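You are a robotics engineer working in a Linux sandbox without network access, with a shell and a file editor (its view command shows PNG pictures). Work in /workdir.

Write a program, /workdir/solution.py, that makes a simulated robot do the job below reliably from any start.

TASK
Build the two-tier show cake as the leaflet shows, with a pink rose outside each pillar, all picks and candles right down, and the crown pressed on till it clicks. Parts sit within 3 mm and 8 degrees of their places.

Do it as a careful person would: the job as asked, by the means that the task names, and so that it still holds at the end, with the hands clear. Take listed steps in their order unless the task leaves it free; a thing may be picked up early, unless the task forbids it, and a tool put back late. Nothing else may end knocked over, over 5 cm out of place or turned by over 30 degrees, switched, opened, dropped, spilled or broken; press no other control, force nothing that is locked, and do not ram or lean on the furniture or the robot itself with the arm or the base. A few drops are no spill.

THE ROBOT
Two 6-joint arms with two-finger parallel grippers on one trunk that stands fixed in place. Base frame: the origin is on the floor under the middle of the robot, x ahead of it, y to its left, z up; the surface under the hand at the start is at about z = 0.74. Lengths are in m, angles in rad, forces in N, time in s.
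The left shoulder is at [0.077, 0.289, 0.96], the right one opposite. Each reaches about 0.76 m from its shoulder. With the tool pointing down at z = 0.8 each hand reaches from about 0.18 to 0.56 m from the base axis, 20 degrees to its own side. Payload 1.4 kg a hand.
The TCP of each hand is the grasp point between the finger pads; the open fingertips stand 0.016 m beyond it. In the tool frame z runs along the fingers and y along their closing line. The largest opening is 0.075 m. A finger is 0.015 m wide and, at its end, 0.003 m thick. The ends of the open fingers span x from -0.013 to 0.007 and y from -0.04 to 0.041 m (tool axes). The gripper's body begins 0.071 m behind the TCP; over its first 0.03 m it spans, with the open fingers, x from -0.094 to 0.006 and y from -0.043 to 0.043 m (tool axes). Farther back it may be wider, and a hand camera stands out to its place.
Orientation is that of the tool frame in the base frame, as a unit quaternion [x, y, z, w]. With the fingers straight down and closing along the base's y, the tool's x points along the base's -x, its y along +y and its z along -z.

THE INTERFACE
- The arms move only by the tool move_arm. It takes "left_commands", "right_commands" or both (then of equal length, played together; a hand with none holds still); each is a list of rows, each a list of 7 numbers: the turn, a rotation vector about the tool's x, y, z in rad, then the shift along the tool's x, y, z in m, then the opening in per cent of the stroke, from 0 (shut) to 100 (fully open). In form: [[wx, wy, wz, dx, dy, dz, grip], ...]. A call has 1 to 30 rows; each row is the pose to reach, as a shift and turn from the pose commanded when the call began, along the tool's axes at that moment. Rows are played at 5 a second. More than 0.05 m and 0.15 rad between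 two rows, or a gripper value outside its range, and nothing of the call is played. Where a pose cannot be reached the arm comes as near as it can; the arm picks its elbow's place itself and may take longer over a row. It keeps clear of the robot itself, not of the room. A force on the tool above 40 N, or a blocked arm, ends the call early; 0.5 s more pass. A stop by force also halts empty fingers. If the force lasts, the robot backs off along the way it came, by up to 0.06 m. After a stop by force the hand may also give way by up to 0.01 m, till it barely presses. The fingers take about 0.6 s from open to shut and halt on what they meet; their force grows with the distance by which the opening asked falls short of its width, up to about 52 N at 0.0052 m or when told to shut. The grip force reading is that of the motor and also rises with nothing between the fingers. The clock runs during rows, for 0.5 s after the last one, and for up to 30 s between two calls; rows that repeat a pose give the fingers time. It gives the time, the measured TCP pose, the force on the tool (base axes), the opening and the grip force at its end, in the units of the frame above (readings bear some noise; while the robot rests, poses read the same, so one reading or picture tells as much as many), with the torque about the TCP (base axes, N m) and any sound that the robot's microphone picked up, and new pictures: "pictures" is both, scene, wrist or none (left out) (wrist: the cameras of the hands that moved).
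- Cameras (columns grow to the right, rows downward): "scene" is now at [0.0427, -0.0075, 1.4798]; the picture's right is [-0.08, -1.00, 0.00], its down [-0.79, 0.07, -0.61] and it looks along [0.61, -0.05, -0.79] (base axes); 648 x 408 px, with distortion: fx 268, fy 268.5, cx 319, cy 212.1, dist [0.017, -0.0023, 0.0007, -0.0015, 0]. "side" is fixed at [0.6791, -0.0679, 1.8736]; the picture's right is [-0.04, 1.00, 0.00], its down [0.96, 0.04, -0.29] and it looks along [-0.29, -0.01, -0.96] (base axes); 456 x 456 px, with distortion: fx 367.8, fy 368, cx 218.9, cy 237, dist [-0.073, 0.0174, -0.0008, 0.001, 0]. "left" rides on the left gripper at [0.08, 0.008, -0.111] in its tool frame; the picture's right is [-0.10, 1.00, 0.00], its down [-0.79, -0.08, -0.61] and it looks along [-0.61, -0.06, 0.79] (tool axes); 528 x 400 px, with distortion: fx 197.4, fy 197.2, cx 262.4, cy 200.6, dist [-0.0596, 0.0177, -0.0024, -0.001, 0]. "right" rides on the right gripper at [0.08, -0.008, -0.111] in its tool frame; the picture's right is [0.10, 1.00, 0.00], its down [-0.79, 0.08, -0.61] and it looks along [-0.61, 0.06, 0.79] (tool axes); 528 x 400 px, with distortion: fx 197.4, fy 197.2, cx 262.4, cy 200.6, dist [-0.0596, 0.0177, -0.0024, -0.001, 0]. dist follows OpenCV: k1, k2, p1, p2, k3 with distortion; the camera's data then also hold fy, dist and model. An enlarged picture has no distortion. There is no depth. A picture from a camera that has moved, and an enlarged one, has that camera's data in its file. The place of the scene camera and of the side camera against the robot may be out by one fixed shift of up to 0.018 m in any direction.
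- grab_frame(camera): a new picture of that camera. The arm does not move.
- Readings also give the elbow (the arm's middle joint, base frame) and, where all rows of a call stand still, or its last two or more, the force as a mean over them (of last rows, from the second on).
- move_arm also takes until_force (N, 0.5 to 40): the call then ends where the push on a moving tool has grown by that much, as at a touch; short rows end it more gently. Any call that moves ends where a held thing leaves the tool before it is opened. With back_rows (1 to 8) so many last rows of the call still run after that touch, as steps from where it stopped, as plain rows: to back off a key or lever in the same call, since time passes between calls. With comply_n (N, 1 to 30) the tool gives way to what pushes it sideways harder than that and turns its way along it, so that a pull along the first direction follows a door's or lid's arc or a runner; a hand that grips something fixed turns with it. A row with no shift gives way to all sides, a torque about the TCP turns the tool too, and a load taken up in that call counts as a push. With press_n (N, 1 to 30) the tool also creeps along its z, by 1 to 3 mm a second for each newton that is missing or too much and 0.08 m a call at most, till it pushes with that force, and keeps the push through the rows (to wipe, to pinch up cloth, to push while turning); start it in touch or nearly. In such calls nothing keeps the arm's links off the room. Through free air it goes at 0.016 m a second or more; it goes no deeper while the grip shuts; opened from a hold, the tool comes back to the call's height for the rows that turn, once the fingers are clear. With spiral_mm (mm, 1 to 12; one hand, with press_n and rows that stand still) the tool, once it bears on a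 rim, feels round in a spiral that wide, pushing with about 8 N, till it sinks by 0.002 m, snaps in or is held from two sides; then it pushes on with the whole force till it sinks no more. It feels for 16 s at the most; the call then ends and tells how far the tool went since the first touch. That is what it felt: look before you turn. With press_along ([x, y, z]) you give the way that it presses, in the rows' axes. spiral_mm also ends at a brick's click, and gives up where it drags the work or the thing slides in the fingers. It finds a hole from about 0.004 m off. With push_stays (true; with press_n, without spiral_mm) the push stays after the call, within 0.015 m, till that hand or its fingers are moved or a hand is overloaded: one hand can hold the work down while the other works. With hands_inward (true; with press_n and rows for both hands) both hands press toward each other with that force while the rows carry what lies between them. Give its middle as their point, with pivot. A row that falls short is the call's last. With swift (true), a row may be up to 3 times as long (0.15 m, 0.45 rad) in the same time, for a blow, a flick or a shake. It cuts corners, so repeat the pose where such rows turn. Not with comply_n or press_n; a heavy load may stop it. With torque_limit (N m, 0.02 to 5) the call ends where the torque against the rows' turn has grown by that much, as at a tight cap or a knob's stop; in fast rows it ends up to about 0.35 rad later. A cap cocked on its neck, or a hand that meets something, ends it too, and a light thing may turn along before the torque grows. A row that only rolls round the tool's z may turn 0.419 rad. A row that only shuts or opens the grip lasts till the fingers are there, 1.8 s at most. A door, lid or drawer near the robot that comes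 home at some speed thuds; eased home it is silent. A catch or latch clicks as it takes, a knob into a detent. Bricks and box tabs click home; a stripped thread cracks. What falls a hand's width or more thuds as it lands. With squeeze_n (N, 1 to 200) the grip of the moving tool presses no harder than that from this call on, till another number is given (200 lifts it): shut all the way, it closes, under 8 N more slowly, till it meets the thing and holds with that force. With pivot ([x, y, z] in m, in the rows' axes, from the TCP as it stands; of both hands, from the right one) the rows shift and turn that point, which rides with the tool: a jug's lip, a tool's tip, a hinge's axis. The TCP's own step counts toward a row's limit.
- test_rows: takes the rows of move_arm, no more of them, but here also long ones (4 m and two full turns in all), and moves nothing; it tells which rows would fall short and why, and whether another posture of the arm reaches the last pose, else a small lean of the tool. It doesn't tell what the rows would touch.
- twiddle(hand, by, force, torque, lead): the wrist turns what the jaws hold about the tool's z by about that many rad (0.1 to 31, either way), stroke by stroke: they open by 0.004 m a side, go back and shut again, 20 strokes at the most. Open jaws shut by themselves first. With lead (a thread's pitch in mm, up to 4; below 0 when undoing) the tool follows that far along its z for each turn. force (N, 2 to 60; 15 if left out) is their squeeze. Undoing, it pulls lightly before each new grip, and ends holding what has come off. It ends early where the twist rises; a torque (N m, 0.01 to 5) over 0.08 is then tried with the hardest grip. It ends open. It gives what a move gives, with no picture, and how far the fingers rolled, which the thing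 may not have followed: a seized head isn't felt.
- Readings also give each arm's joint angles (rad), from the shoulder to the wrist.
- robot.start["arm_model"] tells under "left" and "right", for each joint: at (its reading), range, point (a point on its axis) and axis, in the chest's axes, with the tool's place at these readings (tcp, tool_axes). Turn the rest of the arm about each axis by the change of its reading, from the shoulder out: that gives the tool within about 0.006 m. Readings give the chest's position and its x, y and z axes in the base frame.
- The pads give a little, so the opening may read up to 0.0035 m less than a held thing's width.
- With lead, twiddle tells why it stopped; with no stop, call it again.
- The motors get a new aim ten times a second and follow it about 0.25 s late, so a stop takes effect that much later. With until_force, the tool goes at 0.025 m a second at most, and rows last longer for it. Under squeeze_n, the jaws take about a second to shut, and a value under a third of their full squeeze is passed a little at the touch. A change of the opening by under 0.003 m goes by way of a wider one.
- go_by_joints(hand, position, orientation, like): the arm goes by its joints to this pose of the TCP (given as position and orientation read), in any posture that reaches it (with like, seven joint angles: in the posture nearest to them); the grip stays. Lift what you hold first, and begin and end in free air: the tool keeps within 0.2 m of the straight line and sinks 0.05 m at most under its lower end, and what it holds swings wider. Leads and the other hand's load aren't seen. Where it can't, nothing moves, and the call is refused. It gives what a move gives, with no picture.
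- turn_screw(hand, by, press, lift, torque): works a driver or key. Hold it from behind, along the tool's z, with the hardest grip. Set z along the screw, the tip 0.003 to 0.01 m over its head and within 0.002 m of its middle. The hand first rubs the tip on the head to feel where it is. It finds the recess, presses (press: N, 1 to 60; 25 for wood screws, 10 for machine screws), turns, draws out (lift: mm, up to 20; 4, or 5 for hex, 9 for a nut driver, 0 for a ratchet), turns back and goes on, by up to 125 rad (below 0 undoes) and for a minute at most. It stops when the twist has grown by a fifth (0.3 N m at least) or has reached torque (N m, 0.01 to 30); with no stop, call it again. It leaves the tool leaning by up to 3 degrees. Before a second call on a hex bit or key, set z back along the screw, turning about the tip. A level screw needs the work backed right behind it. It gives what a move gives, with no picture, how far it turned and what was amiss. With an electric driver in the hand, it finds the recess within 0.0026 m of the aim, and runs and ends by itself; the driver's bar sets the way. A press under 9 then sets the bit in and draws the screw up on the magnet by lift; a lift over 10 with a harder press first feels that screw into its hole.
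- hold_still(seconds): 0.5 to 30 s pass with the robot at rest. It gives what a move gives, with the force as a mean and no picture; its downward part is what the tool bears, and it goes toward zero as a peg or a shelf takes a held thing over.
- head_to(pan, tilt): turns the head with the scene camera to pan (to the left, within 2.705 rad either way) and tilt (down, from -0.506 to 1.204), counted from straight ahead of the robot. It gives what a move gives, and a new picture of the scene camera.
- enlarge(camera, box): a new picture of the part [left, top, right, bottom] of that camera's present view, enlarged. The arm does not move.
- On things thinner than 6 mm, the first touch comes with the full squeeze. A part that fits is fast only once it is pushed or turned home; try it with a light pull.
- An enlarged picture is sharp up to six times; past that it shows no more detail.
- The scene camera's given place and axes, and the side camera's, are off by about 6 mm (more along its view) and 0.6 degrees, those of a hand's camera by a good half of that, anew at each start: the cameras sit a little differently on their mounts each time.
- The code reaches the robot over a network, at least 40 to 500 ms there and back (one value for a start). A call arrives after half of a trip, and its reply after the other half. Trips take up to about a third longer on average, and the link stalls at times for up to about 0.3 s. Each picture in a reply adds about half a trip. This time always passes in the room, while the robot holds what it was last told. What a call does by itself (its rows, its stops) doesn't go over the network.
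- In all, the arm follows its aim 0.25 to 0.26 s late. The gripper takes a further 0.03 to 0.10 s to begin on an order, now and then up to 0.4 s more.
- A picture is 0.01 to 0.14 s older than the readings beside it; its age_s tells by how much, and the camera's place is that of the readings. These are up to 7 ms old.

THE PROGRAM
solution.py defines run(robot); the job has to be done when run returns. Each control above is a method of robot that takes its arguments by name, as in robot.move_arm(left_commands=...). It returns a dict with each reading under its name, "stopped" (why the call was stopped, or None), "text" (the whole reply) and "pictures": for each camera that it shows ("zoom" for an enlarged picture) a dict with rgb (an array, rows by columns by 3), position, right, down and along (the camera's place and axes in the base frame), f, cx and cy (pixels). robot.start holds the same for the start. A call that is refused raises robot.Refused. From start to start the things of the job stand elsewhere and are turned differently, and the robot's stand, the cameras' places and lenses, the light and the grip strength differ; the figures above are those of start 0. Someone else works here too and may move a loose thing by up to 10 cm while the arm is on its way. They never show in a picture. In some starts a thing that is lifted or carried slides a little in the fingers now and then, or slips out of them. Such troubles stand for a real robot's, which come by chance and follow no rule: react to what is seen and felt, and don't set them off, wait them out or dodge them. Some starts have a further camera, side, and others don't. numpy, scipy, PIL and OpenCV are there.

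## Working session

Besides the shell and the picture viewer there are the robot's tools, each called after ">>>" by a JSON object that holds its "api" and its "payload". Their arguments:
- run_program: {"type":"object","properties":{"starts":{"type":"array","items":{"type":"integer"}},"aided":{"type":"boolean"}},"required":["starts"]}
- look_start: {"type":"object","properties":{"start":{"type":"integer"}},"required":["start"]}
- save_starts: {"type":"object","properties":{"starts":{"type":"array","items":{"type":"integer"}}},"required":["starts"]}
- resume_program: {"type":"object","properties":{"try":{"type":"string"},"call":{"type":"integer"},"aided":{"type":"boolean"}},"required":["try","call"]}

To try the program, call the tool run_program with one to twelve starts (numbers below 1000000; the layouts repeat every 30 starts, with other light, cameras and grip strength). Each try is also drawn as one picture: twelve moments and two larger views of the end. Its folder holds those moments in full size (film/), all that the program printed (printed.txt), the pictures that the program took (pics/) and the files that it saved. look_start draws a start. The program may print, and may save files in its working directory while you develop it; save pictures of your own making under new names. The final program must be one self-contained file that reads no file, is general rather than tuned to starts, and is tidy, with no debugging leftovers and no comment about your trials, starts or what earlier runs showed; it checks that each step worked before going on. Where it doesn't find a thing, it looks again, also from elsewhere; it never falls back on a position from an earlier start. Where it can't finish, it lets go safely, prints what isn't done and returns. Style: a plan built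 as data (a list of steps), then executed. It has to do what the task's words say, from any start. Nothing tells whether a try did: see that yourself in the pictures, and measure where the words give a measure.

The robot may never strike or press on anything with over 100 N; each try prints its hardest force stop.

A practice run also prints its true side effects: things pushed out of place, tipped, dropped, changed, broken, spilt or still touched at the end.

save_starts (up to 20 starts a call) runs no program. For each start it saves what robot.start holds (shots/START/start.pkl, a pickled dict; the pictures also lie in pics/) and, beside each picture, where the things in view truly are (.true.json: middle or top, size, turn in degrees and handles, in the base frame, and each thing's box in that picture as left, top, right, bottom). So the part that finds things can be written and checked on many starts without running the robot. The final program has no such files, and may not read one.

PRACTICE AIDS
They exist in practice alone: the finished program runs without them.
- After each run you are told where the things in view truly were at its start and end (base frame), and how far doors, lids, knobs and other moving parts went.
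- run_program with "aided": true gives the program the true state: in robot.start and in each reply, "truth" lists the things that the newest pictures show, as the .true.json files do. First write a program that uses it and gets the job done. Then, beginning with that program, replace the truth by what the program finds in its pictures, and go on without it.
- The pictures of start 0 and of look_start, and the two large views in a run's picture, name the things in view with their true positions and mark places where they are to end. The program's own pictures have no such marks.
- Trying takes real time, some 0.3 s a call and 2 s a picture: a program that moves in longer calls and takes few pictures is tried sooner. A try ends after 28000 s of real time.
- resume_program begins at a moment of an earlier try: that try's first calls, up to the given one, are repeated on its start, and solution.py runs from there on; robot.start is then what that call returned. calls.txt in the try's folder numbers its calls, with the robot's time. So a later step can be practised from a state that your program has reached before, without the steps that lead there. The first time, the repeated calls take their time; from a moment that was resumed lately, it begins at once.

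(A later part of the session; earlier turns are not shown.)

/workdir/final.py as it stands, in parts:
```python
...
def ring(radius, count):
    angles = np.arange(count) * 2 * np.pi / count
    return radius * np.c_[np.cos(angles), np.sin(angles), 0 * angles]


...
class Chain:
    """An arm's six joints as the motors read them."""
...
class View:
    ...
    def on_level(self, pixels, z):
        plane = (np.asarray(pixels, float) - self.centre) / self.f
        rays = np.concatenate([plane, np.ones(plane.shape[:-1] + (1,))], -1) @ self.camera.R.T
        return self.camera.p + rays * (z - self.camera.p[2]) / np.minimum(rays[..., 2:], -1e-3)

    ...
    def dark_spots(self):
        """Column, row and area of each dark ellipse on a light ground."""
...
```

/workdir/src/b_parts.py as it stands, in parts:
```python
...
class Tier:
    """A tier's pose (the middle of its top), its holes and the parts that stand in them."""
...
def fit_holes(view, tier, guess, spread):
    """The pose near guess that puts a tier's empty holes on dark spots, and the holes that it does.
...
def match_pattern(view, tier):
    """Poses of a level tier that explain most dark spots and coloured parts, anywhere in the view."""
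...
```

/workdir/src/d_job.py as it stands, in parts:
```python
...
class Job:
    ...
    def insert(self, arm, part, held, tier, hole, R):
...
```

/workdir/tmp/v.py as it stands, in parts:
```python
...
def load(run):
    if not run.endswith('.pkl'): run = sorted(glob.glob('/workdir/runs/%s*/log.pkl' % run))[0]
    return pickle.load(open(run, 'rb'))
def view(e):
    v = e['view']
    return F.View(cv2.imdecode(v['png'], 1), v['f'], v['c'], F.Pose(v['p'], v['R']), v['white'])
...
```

```bash
cd /workdir; sed -n 1,290p src/d_job.py
```

```text
# ---------------------------------------------------------------- the job

RISE = 0.045        # a part is measured from this far above the place where it is taken
HOVER = 0.010       # gap under a pick's tip while it is lined up with its hole
PLAY = 0.016        # how much wider than a part the fingers open

# For calibration: back from the lower tier's middle, height over it, swing aside, the hand's turn, its lean in degrees.
POSTURES = ((0.12, 0.10, 0, 0, 10), (0.085, 0.055, 0, 0, 18), (0.085, 0.06, 0, 0.6, 22), (0.085, 0.06, 0, -0.6, 22),
            (0.0, 0.07, 0, 0, 45), (0.04, 0.13, 0, 0, 35), (0.22, 0.09, 0, 0, 30), (0.10, 0.11, 0.4, 0, 38),
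            (0.22, 0.11, 0.4, 0, 25))


def clearance(points, columns):
    """The least gap between points and upright columns (x, y, top, radius)."""
    if not len(columns):
        return 1.0
    beside = apart(points[:, None], columns[:, :3]) - columns[:, 3]
    return np.maximum(beside, points[:, None, 2] - columns[:, 2]).min()


def gripping(part, foot, R):
    """The tool's pose that takes a part standing at foot."""
    return Pose(foot + UP * part.hold - R @ GRIP, R)


def bearing(tool):
    """The direction, seen from above, in which a hand faces."""
    return heading(tool.R[:, 1]) - np.pi / 2


def upright(foot, tool):
    """The pose of a standing part, with its x axis pointing away from the hand."""
    return Pose(foot, spin(UP * bearing(tool)))


class Job:
    def __init__(self, robot):
        self.robot = robot
        self.arms = {hand: Arm(robot, hand) for hand in ("left", "right")}
        self.lower = Tier("lower tier", np.vstack([ring(0.042, 3), ring(0.085, 9)]), [0.0059] * 3 + [0.0044] * 9,
                          2 * np.pi / 3, 0.105, TABLE + 0.066)
        self.upper = Tier("upper tier", ring(0.04, 6), [0.0034] * 6, np.pi / 3, 0.058, POST.stored)
        self.stock = {part: [] for part in (PILLAR, PINK, YELLOW, CANDLE, CROWN)}
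        self.white, self.head_shift = np.ones(3), np.zeros(3)

    # ---- what stands where

    def columns(self, beside=None):
        """All that stands up, but for what stands at one place, as rows of x, y, top and radius."""
        things = [(foot, part) for part, feet in self.stock.items() for foot in feet]
        tiers = [tier for tier in (self.lower, self.upper) if tier.pose]
        things += [(tier.seat(hole, part), part) for tier in tiers for hole, part in tier.parts.items()]
        things += [(self.upper.pose.p, POST)] if self.upper.pose else []
        rows = [[*foot + UP * part.length, part.radius] for foot, part in things
                if beside is None or apart(foot, beside) > 0.015]
        return np.array(rows + [[*tier.pose.p, tier.radius] for tier in tiers]).reshape(-1, 4)

    def ceiling(self, start, end, below):
        """The height at which the tool passes from start to end with something reaching so far below it."""
        columns, way = self.columns(), np.linspace(start, end, 20)
        near = (apart(way[:, None], columns[:, :3]) - columns[:, 3]).min(0) < 0.11
        return np.max(columns[near, 2], initial=RACK_FLOOR + PILLAR.length) + below + 0.018

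    def fly(self, arm, pose, below=0.02):
        arm.travel(pose, self.ceiling(arm.goal.p, pose.p, below))

    def park(self, arm):
        rest = Pose(np.array([0.2, 0.43 * arm.side, 1.0]), facing(0, 0))
        if apart(arm.goal.p, rest.p) > 0.03:
            arm.travel(rest, max(1.0, self.ceiling(arm.goal.p, rest.p, 0.02)))

    # ---- looking

    def head_views(self, places):
        """Enlarged views of some places, a set for each way that the head is turned."""
        for pan, tilt in ((0.0, 1.0), (0.2, 0.9), (-0.2, 1.1)):
            head = View.of(self.robot.head_to(pan=pan, tilt=tilt)["pictures"]["scene"])
            boxes = [head.box(np.array([*place[:2], TABLE + 0.06]) + ring(0.21, 8), 0) for place in places]
            views = [View.of(self.robot.enlarge(camera="scene", box=box)["pictures"]["zoom"], self.white) for box in boxes]
            yield [replace(view, camera=view.camera + self.head_shift) for view in views]

    def find_tier(self, tier, places=()):
        """Finds a tier with the head's camera."""
        for views in self.head_views(places or [tier.pose.p]):
            for view in views:
                pose = locate_tier(view, tier)
                if pose:
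                    tier.pose = pose
                    return view
        raise Trouble("the %s is not to be seen" % tier.name)

    def survey(self):
        """Clears the head's view and finds the tiers."""
        for arm in self.arms.values():
            self.park(arm)
        view = self.find_tier(self.lower, [(0.5, y) for y in (0, 0.25, -0.25)])
        self.white = whiteness(view, self.lower)
        self.find_tier(self.upper, [(0.5, y) for y in (-0.3, 0, 0.3)])

    def sight_holes(self, arm):
        """Looks at the fingertips, and at the lower tier's holes from many postures. Returns the sightings."""
        tier, pose, sightings, tips = self.lower, self.lower.pose, [], False
        arm.opening = STROKE
        for back, up, aside, yaw, lean in POSTURES:
            place = pose.p - back * arm.outward(pose.p) + UP * up
            tool = Pose(place, facing(arm.azimuth(place) + yaw, np.radians(lean)))
            self.fly(arm, arm.above(tool.turned(spin(UP * aside * arm.side), arm.base), 0), 0.03)
            view = arm.look(pose @ ring(tier.radius, 12), pad=15 if sightings else 40)
            for found in match_pattern(view, tier)[:1]:
                turn = wrap(found.yaw - pose.yaw, tier.period)
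                found, seen = fit_holes(view, tier, Pose(found.p, spin(UP * turn) @ pose.R), [0.02] * 3 + [0.1] * 3)
                if len(seen) >= 6:
                    sightings.append((arm.q, view.camera.inverse() @ found))
                    if len(sightings) == 1:
                        arm.lens = replace(arm.lens, white=whiteness(view, tier, found))
            if not sightings:
                break
            tips = tips or (back < 0.1 and arm.find_fingertips())
            pose, misfit = arm.calibrate(sightings, tier.pose)
            if misfit.max() > 8:
                break
        self.park(arm)
        log("cal", hand=arm.hand, sightings=[(q, seen.p, seen.R) for q, seen in sightings], mount=(arm.mount.p, arm.mount.R), shift=arm.lens_shift)
        if sightings:
            print(arm.hand, "calibrated", len(sightings), tips, misfit.round(1), np.degrees(arm.flaws[:6]).round(2), (arm.flaws[6:10]*1e3).round(2), arm.lens_shift, pose.p, pose.yaw)
        return pose if tips and len(sightings) >= 7 and misfit.max() <= 8 else None

    def calibrate_arm(self, arm):
        """Calibrates an arm. Returns how its pose of the lower tier differs from the head's, as a shift and a turn."""
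        for _ in range(4):
            before, pose = self.lower.pose, self.sight_holes(arm)
            self.find_tier(self.lower)
            print("   head", self.lower.pose.p, self.lower.pose.yaw)
            if pose and apart(before.p, self.lower.pose.p) < 0.002:
                return pose.p - before.p, wrap(pose.yaw - before.yaw)
            arm.flaws = np.zeros_like(arm.flaws)
        raise Trouble("the %s arm cannot be calibrated" % arm.hand)

    def calibrate(self):
        """Calibrates both arms. Each learns only how far off the tier is; the two distances tell where it is."""
        tier, arms = self.lower, list(self.arms.values())
        shifts, turns = map(np.array, zip(*[self.calibrate_arm(arm) for arm in arms]))
        places = tier.pose.p + shifts
        place = least_squares(lambda p: [apart(p, arm.base) - apart(seen, arm.base) for arm, seen in zip(arms, places)],
                              tier.pose.p).x
        for k, arm in enumerate(arms):
            turn = wrap(arm.azimuth(place) - arm.azimuth(places[k]))
            arm.flaws[0] += turn * arm.chain.axes[0, 2]
            turns[k] += turn
        self.head_shift = flat(place - tier.pose.p)
        print("joined", place, self.head_shift, turns)
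        tier.pose = level(place, tier.level, tier.pose.yaw + turns.mean())
        self.upper.pose += self.head_shift

    def take_stock(self, view, parts):
        """Adds the parts that a view shows standing in a rack."""
        wood = view.colour("wood")
        for part in parts:
            for foot in spot_parts(view, part, part.stored):
                ground = view.sample(wood, foot + UP * part.pick + ring(part.radius + 0.008, 24)).mean()
                known = [place for feet in self.stock.values() for place in feet]
                if ground < 0.25 or min(apart(foot, place) for place in known + [foot + 1]) < 0.025:
                    continue
                guess = level(foot, foot[2], heading(foot - view.camera.p))
                fit = Fit(view, part, guess, [0.005, 0.004, 0.0005, 0.01, 0.01], part.pick)
                if fit.share > (0.3 if part is CROWN else 0.5):
                    self.stock[part].append(flat(fit.pose.p) + UP * part.stored)

    def look_down(self, arm, place, radius):
        """A view of a place from high above it."""
        spot = flat(place - 0.02 * arm.outward(place)) + UP * 0.95
        self.fly(arm, arm.above(Pose(spot, facing(arm.azimuth(spot), 0.1)), 0))
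        return arm.look(place + ring(radius, 8))

    def inspect_rack(self, hand, parts):
        """Finds the parts in a rack afresh: roughly with the head's camera, then with a hand's."""
        arm = self.arms[hand]
        self.park(arm)
        self.stock.update({part: [] for part in parts})
        for views in self.head_views([(0.44, 0.3 * arm.side)]):
            self.take_stock(views[0], parts)
            feet = [foot for part in parts for foot in self.stock[part]]
            if feet:
                break
        else:
            raise Trouble("the parts in the rack are not to be seen")
        print({p.name: len(self.stock[p]) for p in parts})
        self.stock.update({part: [] for part in parts})
        for shift in (0.0, 0.06):
            middle = np.mean(feet, 0) + UP * 0.04
            self.take_stock(self.look_down(arm, middle + shift * arm.outward(middle), 0.13), parts)
        print({p.name: len(self.stock[p]) for p in parts})

    def check_tier(self, arm, tier):
        """Confirms in a picture that a tier is where it was, and corrects its pose by the holes."""
        view = arm.look(tier.around())
        pose, seen = fit_holes(view, tier, tier.pose, [0.004, 0.004, 0.001, 0.006, 0.006, 0.015])
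        print("   tier", seen, len(tier.empty), ((pose.p - tier.pose.p) * 1e3).round(1), round(evidence(view, tier, pose, seen), 2), pose.p[2].round(4))
        if not seen:
            raise Trouble("the %s is not where it was" % tier.name)
        tier.pose = level(pose.p, pose.p[2], pose.yaw)

    # ---- planning

    def stances(self, arm, part, foot, lean, rise):
        """Costs and tool poses for working on a part at foot, the best first."""
        columns, shape, options = self.columns(beside=foot), arm.shape(part.width + PLAY), []
        target = foot + UP * part.pick
        for yaw in np.radians(np.arange(-60, 61, 10)):
            tool = gripping(part, foot, facing(arm.azimuth(foot) + yaw, lean))
            gap = clearance(tool @ shape, columns)
            sight = min(clearance(np.linspace(target, tool @ arm.eye().p + UP * lift, 30)[4:], columns[columns[:, 3] < 0.03])
                        for lift in (0, rise))
            if gap > 0.001:
                cost = (yaw / 0.7) ** 2 + (max(0, 0.009 - gap) / 0.003) ** 2 + min(max(0, 0.012 - sight) / 0.003, 5)
                options.append((cost, tool))
        for cost, tool in sorted(options, key=lambda option: option[0]):
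            if arm.reaches(tool) and arm.reaches(tool + UP * rise):
                yield cost, tool

    def plan(self, arm, part, source, seat):
        """Tool poses that take a part at source and hold it at its seat with the same lean."""
        rise, options = part.pick + HOVER + 0.012, []
        for lean in np.radians(np.arange(24, 53, 4)):
            ends = next(self.stances(arm, part, seat, lean, rise), None)
            starts = list(islice(self.stances(arm, part, source, lean, RISE), 8)) if ends else []
            options += [(cost + ends[0] + ((lean - 0.5) / 0.2) ** 2, tool, ends[1]) for cost, tool in starts]
        for cost, take, put in sorted(options, key=lambda option: option[0]):
            if arm.allows(take + UP * RISE, take):
                print("   plan", round(cost, 1), np.degrees([np.pi - take.tilt, wrap(heading(take.axis) - arm.azimuth(source)), wrap(heading(put.axis) - arm.azimuth(seat))]).round())
                return take, put
        raise Trouble("there is no way to reach the %s and its place" % part.name)

    # ---- handling

    def measure(self, arm, part, guess, spread, low, also=()):
        view = arm.look(np.vstack([guess @ part.hull(low), *also]), pad=12)
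        return Fit(view, part, guess, spread, low)

    def take(self, arm, part, foot, R, lift):
        """Takes a part that stands near foot and lifts it. Returns its pose in the tool's frame."""
        arm.opening = part.width + PLAY
        self.fly(arm, gripping(part, foot, R) + UP * RISE)
        fit = self.measure(arm, part, upright(foot, arm.tool), [0.005, 0.005, 0.0007, 0.005, 0.005], part.pick)
        print("   above", round(fit.share, 2), fit.pose.p, ((fit.pose.p - foot) * 1e3).round(1))
        if fit.share < 0.3:
            raise Trouble("the %s is not where it was" % part.name)
        for attempt in range(6):
            foot = fit.pose.p
            if attempt > 1:
                arm.nudge(GRIP, foot + UP * part.hold - arm.tool @ GRIP)
            else:
                arm.steer(gripping(part, foot, R) + UP * (0 if attempt else 0.02))
            fit = self.measure(arm, part, upright(foot, arm.tool), [0.001, 0.002, 0.001, 0.005, 0.005], part.pick)
            error = (fit.pose.p + UP * part.hold - arm.tool @ GRIP) @ fit.pose.R
            print("   at", round(fit.share, 2), ((fit.pose.p - foot) @ fit.pose.R * 1e3).round(1), "z", round((fit.pose.p[2] - part.stored) * 1e3, 1), "err", (error * 1e3).round(1))
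            if fit.share < 0.3:
                raise Trouble("the %s is not between the fingers" % part.name)
            if (np.abs(error) < np.array([0.002, 0.0008, 0.002]) + 0.0001 * attempt).all():
                break
        arm.set_fingers(0, squeeze_n=part.squeeze)
        held = arm.tool.inverse() @ upright(fit.pose.p, arm.tool)
        print("   width", arm.width)
        self.check_grip(arm, part)
        arm.go(arm.goal + UP * lift, step=0.008)
        self.check_grip(arm, part)
        return Pose(held.p * [1, 0, 1], held.R)

    def check_grip(self, arm, part):
        if not part.width - 0.005 < arm.width < part.width + 0.003:
            raise Trouble("the %s is not in the fingers" % part.name)

    def in_hand(self, arm, part, held, low=0.0, also=()):
        """Measures a held part. It is taken to sit as it did, unless the picture shows that it has slid."""
        guess = arm.tool @ held
        fit = self.measure(arm, part, guess, [0.001, 0.0005, 0.0007, 0.012, 0.015], low, also)
        wide = Fit(fit.view, part, guess, [0.004, 0.0007, 0.004, 0.04, 0.12], low)
        d = guess.inverse() @ fit.pose
        print("   held", round(fit.share, 2), round(wide.share, 2), "moved", (d.p * 1e3).round(1), np.degrees(unspin(d.R)[:2]).round(1), end=" ")
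        if wide.share > fit.share + 0.1:
            d = guess.inverse() @ wide.pose
            print("SLID", (d.p * 1e3).round(1), np.degrees(unspin(d.R)[:2]).round(1), end=" ")
            fit, held = wide, arm.tool.inverse() @ wide.pose
        if fit.share < 0.3:
            raise Trouble("the %s is not to be seen in the fingers" % part.name)
        return fit, held

    def line_up(self, arm, part, held, find_mouth, around):
```

```bash
cd /workdir; sed -n 291,560p src/d_job.py; cat tmp/v.py tmp/g.sh
```

```text
        """Brings the held part upright, with its foot just over a mouth.

        Returns how the part is held, its foot in the tool's frame as last seen, and the mouth.
        """
        mouth = find_mouth(None)
        for attempt in range(8):
            fit, held = self.in_hand(arm, part, held, also=[mouth + around])
            mouth = find_mouth(fit.view)
            error = mouth - fit.pose.p
            print("tilt", np.degrees(fit.pose.tilt).round(1), "err", (error @ fit.pose.R * 1e3).round(1))
            if fit.pose.tilt > 0.06 + 0.01 * attempt or apart(error, 0) > 0.005:
                target = arm.tool.turned(swing(fit.pose.axis, UP), fit.pose.p) + error + UP * HOVER
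                if fit.pose.tilt < 0.05 or not arm.reaches(target + UP * 0.01):
                    target = arm.tool + error + UP * HOVER
                arm.steer(target, hop=True)
            elif apart(error, 0) > 0.0007 + 0.0002 * attempt or error[2] < -0.008:
                arm.nudge(held.p, error + UP * 0.004)
            else:
                break
        return held, arm.tool.inverse() @ fit.pose.p, mouth

    def bring(self, arm, part, held, mouth, R):
        """Carries a held part to high over a mouth."""
        hovering = Pose(mouth + UP * HOVER - R @ held.p, R)
        self.fly(arm, arm.above(hovering, hovering.p[2] + 0.025), part.hold)
        self.check_grip(arm, part)

    def enter(self, arm, part, held, R, find_mouth, around, length):
        """Lowers a held part into or onto a mouth by its whole length, trying a little nearer and farther if need be.

        Returns its foot in the tool's frame, and the mouth.
        """
        rise = 0.0
        for shift in (0, 0, -0.0015, 0.0015, -0.003, 0.003, 0):
            def aim(view):
                seen = find_mouth(view)
                sight = arm.tool @ arm.eye().p - seen
                return seen + sight * rise / sight[2] - shift * unit(flat(sight))

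            def depth():
                return (mouth - arm.tool @ foot)[2]

            arm.steer(Pose(aim(None) + UP * HOVER - R @ held.p, R))
            held, foot, mouth = self.line_up(arm, part, held, aim, around)
            R = swing((arm.tool @ held).axis, UP) @ arm.tool.R if (arm.tool @ held).tilt < 0.06 else arm.tool.R
            R = R if arm.reaches(Pose(mouth + UP * HOVER - R @ foot, R)) else arm.tool.R
            arm.nudge(foot, mouth - UP * 0.008 - arm.tool @ foot)
            touch = depth()
            print("   depth", round(depth() * 1e3, 1), ((arm.tool @ foot - mouth) @ (arm.tool @ held).R * 1e3).round(1)[:2], end="")
            if depth() < 0.004:
                arm.nudge(foot, -UP * 0.006)
                print(" then", round(depth() * 1e3, 1), end="")
            if depth() > 0.0035:
                arm.steer(Pose(mouth - UP * (length + 0.003) - R @ foot, R), step=0.005)
                print(" full", round(depth() * 1e3, 1), "off", ((arm.tool @ foot - mouth) @ (arm.tool @ held).R * 1e3).round(1)[:2])
                if depth() > length - 0.005:
                    return foot, mouth
            print("   BLOCKED")
            arm.look(np.vstack([mouth + ring(0.012, 8), mouth + UP * 0.03]))
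            rise -= touch if -0.005 < touch < 0.001 else 0
            arm.go(arm.above(arm.tool, arm.tool.p[2] + depth() + 0.03), step=0.008)
        raise Trouble("the %s does not go into its place" % part.name)

    def push_home(self, arm, foot, forces, sound=None):
        """Presses a held part down, harder each time until a sound is heard, and relaxes again."""
        relaxed = (arm.aim + arm.q) / 2
        for force in forces:
            if not (sound and sound in arm.heard):
                z = (arm.tool @ foot)[2]
                arm.press(foot, force)
                print("   pressed", force, round(((arm.tool @ foot)[2] - z) * 1e3, 1))
        arm.ease(relaxed, 0.012)

    def insert(self, arm, part, held, tier, hole, R):
        def find_mouth(view):
            pose = fit_holes(view, tier, tier.pose, [0.003, 0.003, 0.00005, 0.001, 0.001, 0.005])[0] if view else tier.pose
            return pose @ tier.holes[hole]

        self.bring(arm, part, held, find_mouth(None), R)
        self.check_tier(arm, tier)
        foot, mouth = self.enter(arm, part, held, R, find_mouth, ring(0.012, 8), part.pick)
        self.push_home(arm, foot, [3])
        arm.set_fingers(part.width + PLAY)
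        tier.parts[hole] = part
        seat = mouth - UP * part.pick
        fit = self.measure(arm, part, upright(seat, arm.tool), [0.0007, 0.0015, 0.003, 0.02, 0.02], part.pick)
        print("   seated", round(fit.share, 2), ((fit.pose.p - seat) @ fit.pose.R * 1e3).round(1))
        arm.go(arm.above(arm.goal, arm.goal.p[2] + 0.04), step=0.012)

    def set_parts(self, hand, part, tier, holes):
        arm, tier = self.arms[hand], getattr(self, tier)
        for hole in sorted(set(holes) & set(tier.empty), key=lambda hole: -apart(tier.seat(hole, part), arm.base)):
            checkpoint(self)
            self.stock[part].sort(key=lambda foot: apart(foot, arm.base))
            foot = self.stock[part][-1]
            print(part.name, hole, foot, "t", self.robot.now, self.robot.n)
            take, put = self.plan(arm, part, foot, tier.seat(hole, part))
            held = self.take(arm, part, foot, take.R, part.pick + 0.02)
            self.stock[part].pop()
            self.insert(arm, part, held, tier, hole, put.R)

    # ---- the upper tier

    def tier_in_hand(self, arm, held):
        view = arm.look((arm.tool @ held) @ ring(0.05, 12), pad=15)
        pose, seen = fit_holes(view, self.upper, arm.tool @ held, [0.005] * 3 + [0.1] * 3)
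        d = (arm.tool @ held).inverse() @ pose
        print("   tier in hand", seen, (d.p * 1e3).round(1), np.degrees(unspin(d.R)).round(1), "z", pose.p[2].round(4), "tilt", np.degrees(pose.tilt).round(1))
        if len(seen) < 4:
            raise Trouble("the upper tier is not to be seen in the fingers")
        return arm.tool.inverse() @ pose

    def find_pegs(self, arm, held):
        """Shows the held tier's underside to the other hand. Returns a pose of it whose x axis lies along a peg."""
        other = self.arms["left"]
        spot = flat(self.lower.pose.p) + [-0.05, -0.15, 0.96]
        eye = spot + [-0.1, 0.42, -PLATE.length - 0.008]
        easy = (arm.tool @ held).yaw + arm.azimuth(spot) - bearing(arm.tool)
        pose = level(spot, spot[2], easy + wrap(heading(spot - eye) - easy, np.pi / 3))
        self.fly(arm, pose @ held.inverse(), POST.hold + PLATE.length + 0.025)
        arm.steer(pose @ held.inverse())
        R = facing(heading(spot - eye) + 0.55, np.radians(42))
        other.opening = 0.004
        self.fly(other, Pose(eye - R @ other.eye().p, R))
        held = self.tier_in_hand(arm, held)
        plate = arm.tool @ held @ Pose(-UP * PLATE.length)
        fit = self.measure(other, PLATE, plate, [0.004, 0.004, 0.004, 0.015, 0.015], -1.0)
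        gold = cv2.GaussianBlur(fit.view.colour("gold").astype(np.float32), (0, 0), 0.001 * fit.scale)
        seen = fit.view.sample(gold, fit.pose @ (PEGS - UP * PEG * 0.6))
        print("   pegs", round(fit.share, 2), ((fit.pose.p - plate.p) * 1e3).round(1), seen.round(2))
        self.park(other)
        lead = seen[0::2].sum() - seen[1::2].sum()
        if abs(lead) < 1:
            raise Trouble("the pegs of the upper tier are not to be seen")
        return held, heading(PEGS[0 if lead > 0 else 1])

    def find_pillars(self, arm):
        tier, holes = self.lower, [0, 1, 2]
        seats = np.array([tier.seat(hole, PILLAR) for hole in holes])
        view = arm.look(np.vstack([seat + PILLAR.hull(PILLAR.pick) for seat in seats]))
        axes = spin(UP * heading(tier.pose.p - view.camera.p))
        fits = [Fit(view, PILLAR, Pose(seat, axes), [0.003, 0.003, 0.002, 0.005, 0.005], PILLAR.pick) for seat in seats]
        print("   pillars", [round(fit.share, 2) for fit in fits], [((fit.pose.p - seat) @ axes * 1e3).round(1) for fit, seat in zip(fits, seats)])
        good = [k for k in holes if fits[k].share > 0.45]
        if len(good) < 2:
            raise Trouble("the pillars are not where they were")
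        marks = np.array([[0, 0, PILLAR.pick], [0, 0, PILLAR.length]])

        def placed(x):
            return Pose(tier.pose.p + x[:3], spin(UP * x[3]) @ tier.pose.R)

        def misses(x):
            gaps = [view.project(placed(x) @ (tier.holes[k] - UP * PILLAR.pick + marks)) - view.project(fits[k].pose @ marks)
                    for k in good]
            return np.r_[np.ravel(gaps) / (0.0003 * fits[0].scale), x / [0.005, 0.005, 0.002, 0.05]]

        x = least_squares(misses, np.zeros(4), x_scale=0.001).x
        print("   lower", (x * 1e3).round(1))
        return placed(x)

    def set_tier(self):
        arm, upper, lower = self.arms["right"], self.upper, self.lower
        self.park(self.arms["left"])
        print("upper tier", "t", self.robot.now, self.robot.n)
        height = PILLAR.length - PILLAR.pick + PLATE.length
        seat = lower.pose.p + UP * height
        for lean in np.radians(np.arange(32, 53, 4)):
            if all(arm.reaches(gripping(POST, seat, facing(arm.azimuth(seat) + yaw, lean - 0.06)) + UP * 0.04)
                   for yaw in (-0.55, 0.55)):
                break
        upper.pose = locate_tier(self.look_down(arm, upper.pose.p, 0.12), upper)
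        post = upper.pose.p
        yaw = arm.azimuth(post) + wrap(arm.azimuth(seat) - lower.pose.yaw + upper.pose.yaw - arm.azimuth(post), np.pi / 3)
        print("   lean", np.degrees(lean), "yaw", np.degrees(yaw - arm.azimuth(post)))
        held = self.take(arm, POST, post, facing(yaw, lean), 0.05)
        held = Pose(held.p, held.R @ spin(UP * (upper.pose.yaw - yaw)))
        upper.pose = None
        held, peg = self.find_pegs(arm, self.tier_in_hand(arm, held))
        held = self.tier_in_hand(arm, held)
        pegged = held @ Pose(np.zeros(3), spin(UP * peg))
        seats = [level(seat, seat[2], lower.pose.yaw + k * lower.period) for k in range(3)]
        k = min(range(3), key=lambda k: abs(wrap(bearing(seats[k] @ pegged.inverse()) - arm.azimuth(seat))))
        onto = Pose(UP * height, spin(UP * (k * lower.period - peg)))
        tool = lower.pose @ onto @ held.inverse()
        print("   put yaw", np.degrees(wrap(bearing(tool) - arm.azimuth(seat))))
        aside = min((flat(tool.R[:, 1]) * way * 0.135 for way in (-1, 1)), key=lambda shift: apart(tool.p + shift, arm.base))
        self.fly(arm, arm.above(tool + aside, tool.p[2] + 0.055), POST.hold + PLATE.length + 0.025)
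        pose = self.find_pillars(arm) @ onto
        arm.go(arm.above(pose @ held.inverse(), tool.p[2] + 0.055), step=0.012)
        for attempt in range(4):
            arm.steer(pose @ held.inverse() + UP * (PEG + HOVER), hop=attempt > 0)
            held = self.tier_in_hand(arm, held)
            error = pose.inverse() @ arm.tool @ held
            print("   hover", (error.p * 1e3).round(1), np.degrees(unspin(error.R)).round(1))
            if apart(error.p, 0) < 0.0012 and np.linalg.norm(unspin(error.R)) < 0.02:
                break
        arm.steer(pose @ held.inverse() + -UP * 0.004, step=0.003)
        for _ in range(2):
            held = self.tier_in_hand(arm, held)
            error = pose.inverse() @ arm.tool @ held
            print("   down", (error.p * 1e3).round(1), np.degrees(unspin(error.R)).round(1))
            arm.go(arm.goal + -UP * 0.006, step=0.003)
        arm.set_fingers(POST.width + PLAY)
        upper.level = lower.level + height
        held = self.tier_in_hand(arm, arm.tool.inverse() @ pose)
        upper.pose = level((arm.tool @ held).p, upper.level, (arm.tool @ held).yaw)
        print("   rests", ((arm.tool @ held).p - pose.p) * 1e3)
        arm.go(arm.above(arm.goal, arm.goal.p[2] + 0.06), step=0.012)

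    # ---- the crown

    def set_crown(self):
        arm, tier = self.arms["right"], self.upper
        print("crown", "t", self.robot.now, self.robot.n)
        foot, top = self.stock[CROWN][-1], tier.pose.p + UP * POST.length
        take, put = self.plan(arm, CROWN, foot, top)
        held = self.take(arm, CROWN, foot, take.R, 0.03)
        self.stock[CROWN].pop()

        def find_mouth(view):
            if view:
                fit = Fit(view, POST, upright(tier.pose.p, arm.tool), [0.001, 0.002, 0.0005, 0.005, 0.005], 0.0)
                print("post", round(fit.share, 2), ((fit.pose.p - tier.pose.p) @ fit.pose.R * 1e3).round(1), end=" ")
                return fit.pose @ (UP * POST.length)
            return tier.pose.p + UP * POST.length

        self.bring(arm, CROWN, held, top, put.R)
        view = arm.look(tier.pose.p + POST.hull(), pad=25)
        fit = Fit(view, POST, upright(tier.pose.p, arm.tool), [0.004, 0.004, 0.001, 0.005, 0.005], 0.0)
        print("   post", round(fit.share, 2), ((fit.pose.p - tier.pose.p) @ fit.pose.R * 1e3).round(1))
        tier.pose = Pose(fit.pose.p, tier.pose.R)
        arm.heard = ""
        foot, mouth = self.enter(arm, CROWN, held, put.R, find_mouth, POST.hull() - UP * POST.length, STUD - 0.001)
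        self.push_home(arm, foot, (3, 5, 8, 12), "snap")
        if "snap" not in arm.heard:
            raise Trouble("the crown did not click")
        arm.set_fingers(CROWN.width + PLAY)
        seat = mouth - UP * STUD
        fit = self.measure(arm, CROWN, upright(seat, arm.tool), [0.002, 0.002, 0.002, 0.02, 0.02], 0, [tier.pose.p + POST.hull()])
        print("   seated", round(fit.share, 2), ((fit.pose.p - find_mouth(fit.view) + UP * STUD) @ fit.pose.R * 1e3).round(1), np.degrees(fit.pose.tilt).round(1))
        arm.go(arm.above(arm.goal, arm.goal.p[2] + 0.05), step=0.012)
        self.park(arm)


PLAN = [
    ("look over the table", Job.survey, ()),
    ("calibrate the arms", Job.calibrate, ()),
    ("find the roses", Job.inspect_rack, ("left", (PINK, YELLOW, PILLAR))),
    ("pillars", Job.set_parts, ("left", PILLAR, "lower", (0, 1, 2))),
    ("pink roses", Job.set_parts, ("left", PINK, "lower", (3, 6, 9))),
    ("yellow roses", Job.set_parts, ("left", YELLOW, "lower", (4, 5, 7, 8, 10, 11))),
    ("find the candles", Job.inspect_rack, ("right", (CANDLE, CROWN))),
    ("upper tier", Job.set_tier, ()),
    ("candles", Job.set_parts, ("right", CANDLE, "upper", range(6))),
    ("crown", Job.set_crown, ()),
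]


def run(robot):
    job = Job(robot)
    for done, (name, step, arguments) in enumerate(PLAN):
        step(job, *arguments)
"""usage: v.py run pattern cols size [from to]  -> tmp/a.png"""
import sys, pickle, re, glob, numpy as np, cv2
sys.path.insert(0, '/workdir')
from PIL import Image, ImageDraw
import final as F
np.set_printoptions(precision=4, suppress=True, linewidth=200)
PARTS = {p.name: p for p in vars(F).values() if isinstance(p, F.Part)}
def load(run):
    if not run.endswith('.pkl'): run = sorted(glob.glob('/workdir/runs/%s*/log.pkl' % run))[0]
    return pickle.load(open(run, 'rb'))
def view(e):
    v = e['view']
    return F.View(cv2.imdecode(v['png'], 1), v['f'], v['c'], F.Pose(v['p'], v['R']), v['white'])
def draw(v, part, pose, low, img, col, k=1.0):
    o = F.Outline(v, part, pose, low)
    for x, y in (v.project(pose @ o.points) + .5) * k:
        if 0 <= x < img.shape[1] and 0 <= y < img.shape[0]: img[int(y), int(x)] = col
def tile(e, size, marks=True, gain=True):
    v = view(e); k = size / max(v.rgb.shape[:2])
    img = cv2.resize(v.rgb, None, fx=k, fy=k, interpolation=cv2.INTER_AREA if k < 1 else cv2.INTER_CUBIC)
    if gain: img = np.clip(img * (235 / np.percentile(img, 99.5)), 0, 255).astype(np.uint8)
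    lab = ''
    for f in e.get('fits', []) if marks else []:
        if f['part'] in PARTS:
            draw(v, PARTS[f['part']], F.Pose(*f['guess']), f['low'], img, (0, 120, 255), k)
            draw(v, PARTS[f['part']], F.Pose(*f['pose']), f['low'], img, (0, 255, 0), k)
        lab += ' %.2f' % f['share']
    if e['tag'] != 'scene': img = img[::-1, ::-1].copy()
    return lab, img
def sheet(items, cols, out='/workdir/tmp/a.png'):
    ims = []
    for lab, a in items:
        i = Image.fromarray(a); d = ImageDraw.Draw(i); d.rectangle((0, 0, 6 * len(lab) + 3, 12), fill=0); d.text((2, 1), lab, fill=(255, 255, 0)); ims.append(i)
    rows = [ims[k:k + cols] for k in range(0, len(ims), cols)]
    W = Image.new('RGB', (max(sum(i.width + 2 for i in r) for r in rows), sum(max(i.height for i in r) + 2 for r in rows)))
    y = 0
    for r in rows:
        x = 0
        for i in r: W.paste(i, (x, y)); x += i.width + 2
        y += max(i.height for i in r) + 2
    W.save(out)
if __name__ == '__main__':
    a = [x for x in sys.argv if not x.startswith('--')]
    L = load(a[1]); es = [e for e in L if 'view' in e and (re.search(a[2], e['tag']) or str(e['n']) in a[2].split(','))]
    if len(a) > 5: es = es[int(a[5]):int(a[6]) if len(a) > 6 else None]
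    items = []
    for e in es:
        lab, img = tile(e, int(a[4]), '--raw' not in sys.argv)
        items.append(('%d %s%s' % (e['n'], e['tag'], lab), img))
    sheet(items, int(a[3])); print(len(items))
#!/bin/bash
# g.sh RUN pattern : grep all starts of a run
for d in /workdir/runs/$1*; do echo "## $(basename $d)"; grep -E "$2" $d/printed.txt | cut -c1-${3:-150}; done
```

```bash
cd /workdir; tmp/g.sh 022 'CRASH|calibrated|joined|head|BLOCKED|SLID|cpu|\{' 190; ls runs/022_start2 runs/022_start4 runs/022_start4/film 2>/dev/null | head -50
```

```text
## 022_start2
   head [0.4995 0.0005 0.806 ] -0.10300557207982163
   head [0.4994 0.0005 0.806 ] -0.10294456533193386
   head [0.4995 0.0005 0.806 ] -0.10300557207982163
   head [0.4995 0.0005 0.806 ] -0.10300557207982163
CRASH 30 61.8 Trouble('the left arm cannot be calibrated') [('g', 1387), ('calibrate', 915), ('calibrate_arm', 910)]
cpu 1
## 022_start3
CRASH 0 0 Trouble('a place is out of reach') [('g', 1387), ('survey', 868), ('park', 843), ('travel', 687), ('above', 635)]
cpu 1
## 022_start4
left calibrated 9 True [1.1 1.  0.9 1.1 1.6 1.2 1.6 1.7 1.7] [-0.93 -1.1   0.74  3.03  0.17 -1.62] [1.05 2.21 2.24 0.23] [ 0.0014 -0.0018  0.0002] [0.4663 0.0027 0.806 ] 1.9805555141212758
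   head [0.4837 0.0046 0.806 ] 1.9747094695238858
right calibrated 9 True [1.1 0.4 0.8 0.9 1.2 0.4 0.7 0.4 0.5] [ 0.21 -0.95 -0.47 -0.5   0.37  4.41] [0.9  2.74 2.62 0.23] [ 0.0012  0.0036 -0.0003] [0.4827 0.0008 0.806 ] 1.9734533187041843
   head [0.4838 0.0046 0.806 ] 1.9746368305927846
joined [0.4738 0.0131 0.806 ] [-0.01    0.0085  0.    ] [0.0308 0.028 ]
{'pink rose': 3, 'yellow rose': 6, 'pillar': 3}
{'pink rose': 3, 'yellow rose': 6, 'pillar': 3}
   depth -0.6 [2.5 0.1] then 0.1   BLOCKED
{'candle': 6, 'crown': 1}
{'candle': 6, 'crown': 1}
cpu 109
## 022_start5
left calibrated 9 True [1.  1.1 0.8 1.2 1.4 1.1 2.  1.8 2.5] [ 0.16 -1.51 -0.11 -2.93  2.48 -2.69] [1.29 2.04 2.84 0.14] [-0.001  -0.0021  0.0033] [ 0.5451 -0.0081  0.806 ] 0.065361088157864
   head [ 0.5439 -0.009   0.806 ] 0.048110096408812815
right calibrated 9 True [0.6 1.2 1.3 0.7 1.6 1.4 1.7 2.  2.5] [ 0.58 -1.29 -0.32 -2.57  3.18  2.5 ] [1.34 1.58 2.49 0.14] [-0.0007 -0.0016  0.0027] [ 0.5423 -0.0176  0.806 ] 0.04987589672291
   head [ 0.5439 -0.009   0.806 ] 0.048110096408812815
joined [ 0.5406 -0.0148  0.806 ] [-0.0033 -0.0057  0.    ] [0.0038 0.0077]
{'pink rose': 3, 'yellow rose': 6, 'pillar': 3}
{'pink rose': 3, 'yellow rose': 6, 'pillar': 3}
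CRASH 154 247.5 Trouble('a place is out of reach') [('g', 1387), ('set_parts', 1161), ('insert', 1142), ('enter', 1105), ('line_up', 1076), ('steer', 699), ('go', 682), ('line', 661), ('join
cpu 33
## 022_start6
left calibrated 9 True [0.8 1.2 0.7 1.5 1.9 1.4 1.8 2.1 2.2] [-0.68 -1.56  0.77  2.36  1.02  0.61] [1.38 2.23 2.66 0.25] [0.0018 0.0018 0.0008] [0.525  0.0127 0.806 ] -2.012447661419552
   head [0.5312 0.0181 0.806 ] -2.0159697956254994
right calibrated 9 True [0.8 0.8 1.6 0.9 2.2 1.7 2.2 1.7 2.3] [ 0.88 -1.7   0.28 -2.21  0.8   1.85] [1.66 1.25 2.66 0.27] [-0.002  -0.0022  0.0083] [0.5397 0.0122 0.806 ] -2.02438045513962
   head [0.5313 0.0181 0.806 ] -2.016069906181559
joined [0.5317 0.0241 0.806 ] [0.0005 0.0061 0.    ] [0.0283 0.0166]
{'pink rose': 3, 'yellow rose': 6, 'pillar': 3}
{'pink rose': 3, 'yellow rose': 6, 'pillar': 3}
{'candle': 6, 'crown': 1}
{'candle': 6, 'crown': 1}
   depth 0.1 [ 3.9 -0.5] then 0.3   BLOCKED
   depth 0.2 [3.1 0.6] then 0.3   BLOCKED
cpu 117
## 022_start8
CRASH 0 0 Trouble('a place is out of reach') [('g', 1387), ('survey', 868), ('park', 843), ('travel', 687), ('above', 635)]
cpu 0
runs/022_start2:
calls.txt
film
film.png
log.pkl
pics
printed.txt
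solution.py

runs/022_start4:
calls.txt
film
film.png
log.pkl
pics
printed.txt
solution.py

runs/022_start4/film:
00_0s.png
01_31s.png
02_82s.png
03_110s.png
04_156s.png
05_221s.png
06_344s.png
07_481s.png
08_596s.png
09_698s.png
10_869s.png
11_979s.png
```

```bash
cd /workdir; python3 - <<'E'
import sys,pickle,numpy as np
sys.path.insert(0,'tmp')
from v import *
for s in range(40):
    st=pickle.load(open(f'shots/{s}/start.pkl','rb'))
    out=[]
    for h in ('left','right'):
        c=F.Chain(st,h); q=np.array(st[h+'_joint angles'])[F.Chain.JOINTS]
        out.append((np.round(st[h+'_position'],2),np.round(np.minimum(q-c.limits[:,0],c.limits[:,1]-q).min(),2)))
    print(s,out, 'side' in st['pictures'], np.round(st['chest position'],3))
print(c.limits)
E
```

```text
0 [(array([0.31, 0.11, 0.98]), np.float64(0.16)), (array([ 0.32, -0.11,  0.98]), np.float64(0.17))] True [0.   0.   0.96]
1 [(array([0.31, 0.12, 0.98]), np.float64(0.18)), (array([ 0.31, -0.12,  0.98]), np.float64(0.17))] True [-0.    0.    0.96]
2 [(array([0.26, 0.47, 0.98]), np.float64(0.23)), (array([ 0.3 , -0.14,  1.01]), np.float64(0.1))] True [-0.   -0.    0.96]
3 [(array([0.26, 0.47, 1.02]), np.float64(0.06)), (array([ 0.31, -0.13,  0.98]), np.float64(0.19))] True [-0.    0.    0.96]
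4 [(array([0.26, 0.47, 0.98]), np.float64(0.22)), (array([ 0.32, -0.11,  0.98]), np.float64(0.16))] True [ 0.   -0.    0.96]
5 [(array([0.25, 0.48, 0.98]), np.float64(0.23)), (array([ 0.3 , -0.14,  0.98]), np.float64(0.18))] True [-0.    0.    0.96]
6 [(array([0.31, 0.12, 0.98]), np.float64(0.18)), (array([ 0.31, -0.11,  0.98]), np.float64(0.17))] True [-0.   -0.    0.96]
7 [(array([0.26, 0.47, 0.98]), np.float64(0.22)), (array([ 0.3 , -0.15,  0.98]), np.float64(0.2))] True [0.   0.   0.96]
8 [(array([0.26, 0.46, 1.03]), np.float64(0.03)), (array([ 0.3 , -0.14,  0.98]), np.float64(0.19))] True [-0.   -0.    0.96]
9 [(array([0.26, 0.47, 0.98]), np.float64(0.22)), (array([ 0.31, -0.12,  0.98]), np.float64(0.16))] True [-0.    0.    0.96]
10 [(array([0.31, 0.11, 0.98]), np.float64(0.13)), (array([ 0.31, -0.12,  0.98]), np.float64(0.18))] True [-0.    0.    0.96]
11 [(array([0.26, 0.47, 0.98]), np.float64(0.22)), (array([ 0.3 , -0.15,  0.98]), np.float64(0.19))] True [0.   0.   0.96]
12 [(array([0.26, 0.47, 0.98]), np.float64(0.22)), (array([ 0.32, -0.11,  0.98]), np.float64(0.16))] True [0.   0.   0.96]
13 [(array([0.25, 0.48, 0.98]), np.float64(0.23)), (array([ 0.31, -0.12,  0.98]), np.float64(0.18))] True [-0.   -0.    0.96]
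14 [(array([0.26, 0.47, 1.01]), np.float64(0.11)), (array([ 0.3 , -0.13,  0.98]), np.float64(0.17))] True [ 0.   -0.    0.96]
15 [(array([0.26, 0.47, 1.01]), np.float64(0.12)), (array([ 0.24, -0.12,  1.03]), np.float64(0.01))] True [0.   0.   0.96]
16 [(array([0.31, 0.12, 0.98]), np.float64(0.19)), (array([ 0.31, -0.14,  0.98]), np.float64(0.19))] True [0.   0.   0.96]
17 [(array([0.27, 0.46, 1.03]), np.float64(0.04)), (array([ 0.3 , -0.15,  0.98]), np.float64(0.18))] True [ 0.   -0.    0.96]
18 [(array([0.31, 0.12, 0.98]), np.float64(0.18)), (array([ 0.26, -0.09,  1.02]), np.float64(0.04))] True [0.   0.   0.96]
19 [(array([0.26, 0.47, 0.98]), np.float64(0.21)), (array([ 0.32, -0.1 ,  0.98]), np.float64(0.15))] True [-0.    0.    0.96]
20 [(array([0.26, 0.47, 0.98]), np.float64(0.22)), (array([ 0.31, -0.13,  0.98]), np.float64(0.19))] True [0.   0.   0.96]
21 [(array([0.25, 0.48, 1.01]), np.float64(0.11)), (array([ 0.26, -0.1 ,  1.  ]), np.float64(0.11))] True [0.   0.   0.96]
22 [(array([0.25, 0.48, 1.03]), np.float64(0.03)), (array([ 0.26, -0.07,  0.98]), np.float64(0.19))] True [-0.    0.    0.96]
23 [(array([0.25, 0.47, 1.03]), np.float64(0.04)), (array([ 0.32, -0.1 ,  0.98]), np.float64(0.15))] True [-0.    0.    0.96]
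24 [(array([0.26, 0.47, 0.98]), np.float64(0.22)), (array([ 0.32, -0.1 ,  0.98]), np.float64(0.15))] True [-0.    0.    0.96]
25 [(array([0.26, 0.47, 0.98]), np.float64(0.22)), (array([ 0.26, -0.08,  0.98]), np.float64(0.19))] True [-0.    0.    0.96]
26 [(array([0.26, 0.47, 1.  ]), np.float64(0.14)), (array([ 0.31, -0.12,  0.98]), np.float64(0.18))] True [0.   0.   0.96]
27 [(array([0.26, 0.47, 0.98]), np.float64(0.22)), (array([ 0.3 , -0.14,  0.98]), np.float64(0.19))] True [ 0.   -0.    0.96]
28 [(array([0.3 , 0.14, 0.98]), np.float64(0.19)), (array([ 0.3 , -0.14,  0.98]), np.float64(0.2))] True [-0.   -0.    0.96]
29 [(array([0.26, 0.47, 0.98]), np.float64(0.22)), (array([ 0.26, -0.09,  1.01]), np.float64(0.06))] True [-0.    0.    0.96]
30 [(array([0.26, 0.47, 0.98]), np.float64(0.22)), (array([ 0.31, -0.12,  0.98]), np.float64(0.18))] True [-0.   -0.    0.96]
31 [(array([0.3 , 0.14, 0.98]), np.float64(0.19)), (array([ 0.31, -0.12,  0.98]), np.float64(0.18))] True [-0.    0.    0.96]
32 [(array([0.25, 0.47, 1.  ]), np.float64(0.14)), (array([ 0.31, -0.13,  0.98]), np.float64(0.18))] True [-0.   -0.    0.96]
33 [(array([0.26, 0.47, 1.  ]), np.float64(0.14)), (array([ 0.25, -0.11,  1.03]), np.float64(0.02))] True [0.   0.   0.96]
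34 [(array([0.26, 0.47, 0.98]), np.float64(0.22)), (array([ 0.3 , -0.13,  0.98]), np.float64(0.19))] True [-0.    0.    0.96]
35 [(array([0.31, 0.12, 0.98]), np.float64(0.17)), (array([ 0.3 , -0.14,  0.98]), np.float64(0.17))] True [ 0.   -0.    0.96]
36 [(array([0.26, 0.46, 0.98]), np.float64(0.22)), (array([ 0.32, -0.1 ,  0.98]), np.float64(0.15))] True [-0.    0.    0.96]
37 [(array([0.26, 0.47, 0.98]), np.float64(0.22)), (array([ 0.3 , -0.14,  0.98]), np.float64(0.2))] True [-0.   -0.    0.96]
38 [(array([0.26, 0.46, 0.98]), np.float64(0.22)), (array([ 0.31, -0.13,  0.98]), np.float64(0.18))] True [-0.   -0.    0.96]
39 [(array([0.26, 0.47, 1.03]), np.float64(0.04)), (array([ 0.3 , -0.13,  0.98]), np.float64(0.16))] True [-0.   -0.    0.96]
[[-2.5831  3.0194]
 [-1.5359  2.0595]
 [ 0.0349  3.0543]
 [-1.5359  1.5359]
 [ 0.0349  3.1067]
 [-2.0595  2.0595]]
```

```bash
cd /workdir; python3 tmp/v.py 022_start2 'sight_holes|scene' 3 500 0 6; grep -n "" runs/022_start5/printed.txt | tail -22 | cut -c1-220
```

```text
6
44:   tier [1, 3, 4, 5, 6, 7, 8, 9, 11] 10 [-0.6 -0.4 -1. ] 0.9 0.8056
45:   held 0.51 0.52 moved [ 0.6  0.5 -0.4] [ 0.6 -0.1] tilt 0.9 err [  0.6  -1.3 -11.7]
46:   held 0.47 0.47 moved [ 0.7  0.1 -0.5] [ 0.1 -0.1] tilt 0.4 err [-1.2 -0.5 -3.7]
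47:   held 0.45 0.46 moved [ 0.5  0.2 -0.4] [0.2 0. ] tilt 0.7 err [-0.1 -0.5 -3.2]
48:   depth 7.2 [-0.4  0.6] full 27.9 off [ 0.6 -0.4]
49:   pressed 3 -0.6
50:   seated 0.76 [ 0.5 -0.2  0.3]
51:== pink roses 133 216.2
52:pink rose 3 [0.5006 0.3439 0.748 ] t 216.2 133
53:   plan 10.9 [ 44. -40.  20.]
54:   above 0.94 [0.5018 0.3411 0.7484] [ 1.2 -2.8  0.4]
55:   at 0.9 [ 0.5 -1.2  0.8] z 1.2 err [  0.9  -3.  -18.2]
56:   at 0.85 [0.5 0.1 0.1] z 1.4 err [-0.4 -0.3  0.4]
57:   width 0.0285
58:   tier [3, 4, 11] 9 [2.3 1.  0.9] 0.75 0.8065
59:   held 0.45 0.47 moved [-0.2  0.3 -0.2] [0.5 0.1] tilt 0.4 err [ -1.5   3.3 -10.6]
60:   held 0.51 0.55 moved [-0.3  0.2 -0.4] [0.4 0.3] tilt 1.4 err [-0.2 -2.5 -1.4]
61:   held 0.52 0.55 moved [-1.4  0.1 -0.5] [0.3 0.7] tilt 1.6 err [ 2.6 -1.4 -1. ]
62:   held 0.53 0.56 moved [-1.5  0.1 -0.5] [0.3 0.7] tilt 0.9 err [-3.5  1.5 -2.5]
63:   held 0.55 0.58 moved [-1.6  0.1 -0.5] [0.2 0.8] tilt 2.1 err [ 5.  -3.  -0.2]
64:CRASH 154 247.5 Trouble('a place is out of reach') [('g', 1387), ('set_parts', 1161), ('insert', 1142), ('enter', 1105), ('line_up', 1076), ('steer', 699), ('go', 682), ('line', 661), ('joints', 618)]
65:cpu 33
```

View /workdir/tmp/a.png

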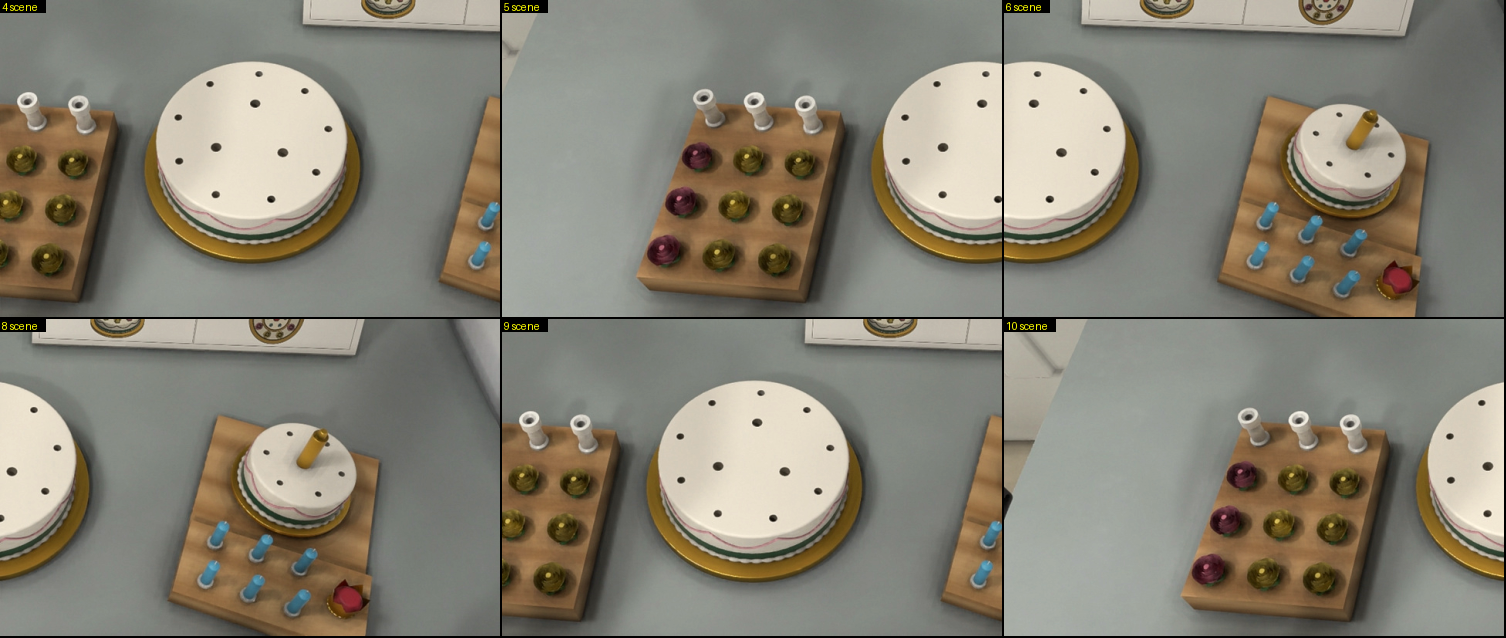

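```bash
cd /workdir; python3 tmp/v.py 022_start2 'sight_holes' 2 700 0 2; python3 - <<'E'
import sys; sys.path.insert(0,'tmp')
from v import *
L=load('022_start2')
e=[e for e in L if e['tag']=='sight_holes'][0]; v=view(e)
t=F.Tier("lower tier", np.vstack([F.ring(0.042, 3), F.ring(0.085, 9)]), [0.0059] * 3 + [0.0044] * 9, 2*np.pi/3,0.105,F.TABLE+0.066)
s=v.dark_spots(); print(s); m=v.on_level(s[:,:2],t.level); print(m)
P=F.match_pattern(v,t); print([(p.p,p.yaw) for p in P])
for p in P:
    f,seen=F.fit_holes(v,t,p,[0.02]*3+[0.1]*3); print(f.p,np.degrees(f.tilt),seen)
E
```

```text
2
[[225.0727 158.9515 165.    ]
 [329.6159 165.1098 164.    ]
 [293.3981 218.7962 211.    ]
 [203.2372 266.4487 156.    ]
 [297.3566 294.3721 129.    ]
 [186.2881 317.0339  59.    ]
 [326.5263 323.0526  57.    ]
 [255.0536 334.8929  56.    ]]
[[ 0.4358  0.0221  0.806 ]
 [ 0.4796  0.0661  0.806 ]
 [ 0.5036  0.0226  0.806 ]
 [ 0.502  -0.0607  0.806 ]
 [ 0.5814 -0.0288  0.806 ]
 [ 0.5458 -0.1248  0.806 ]
 [ 0.6386 -0.0363  0.806 ]
 [ 0.6123 -0.0999  0.806 ]]
[]
```

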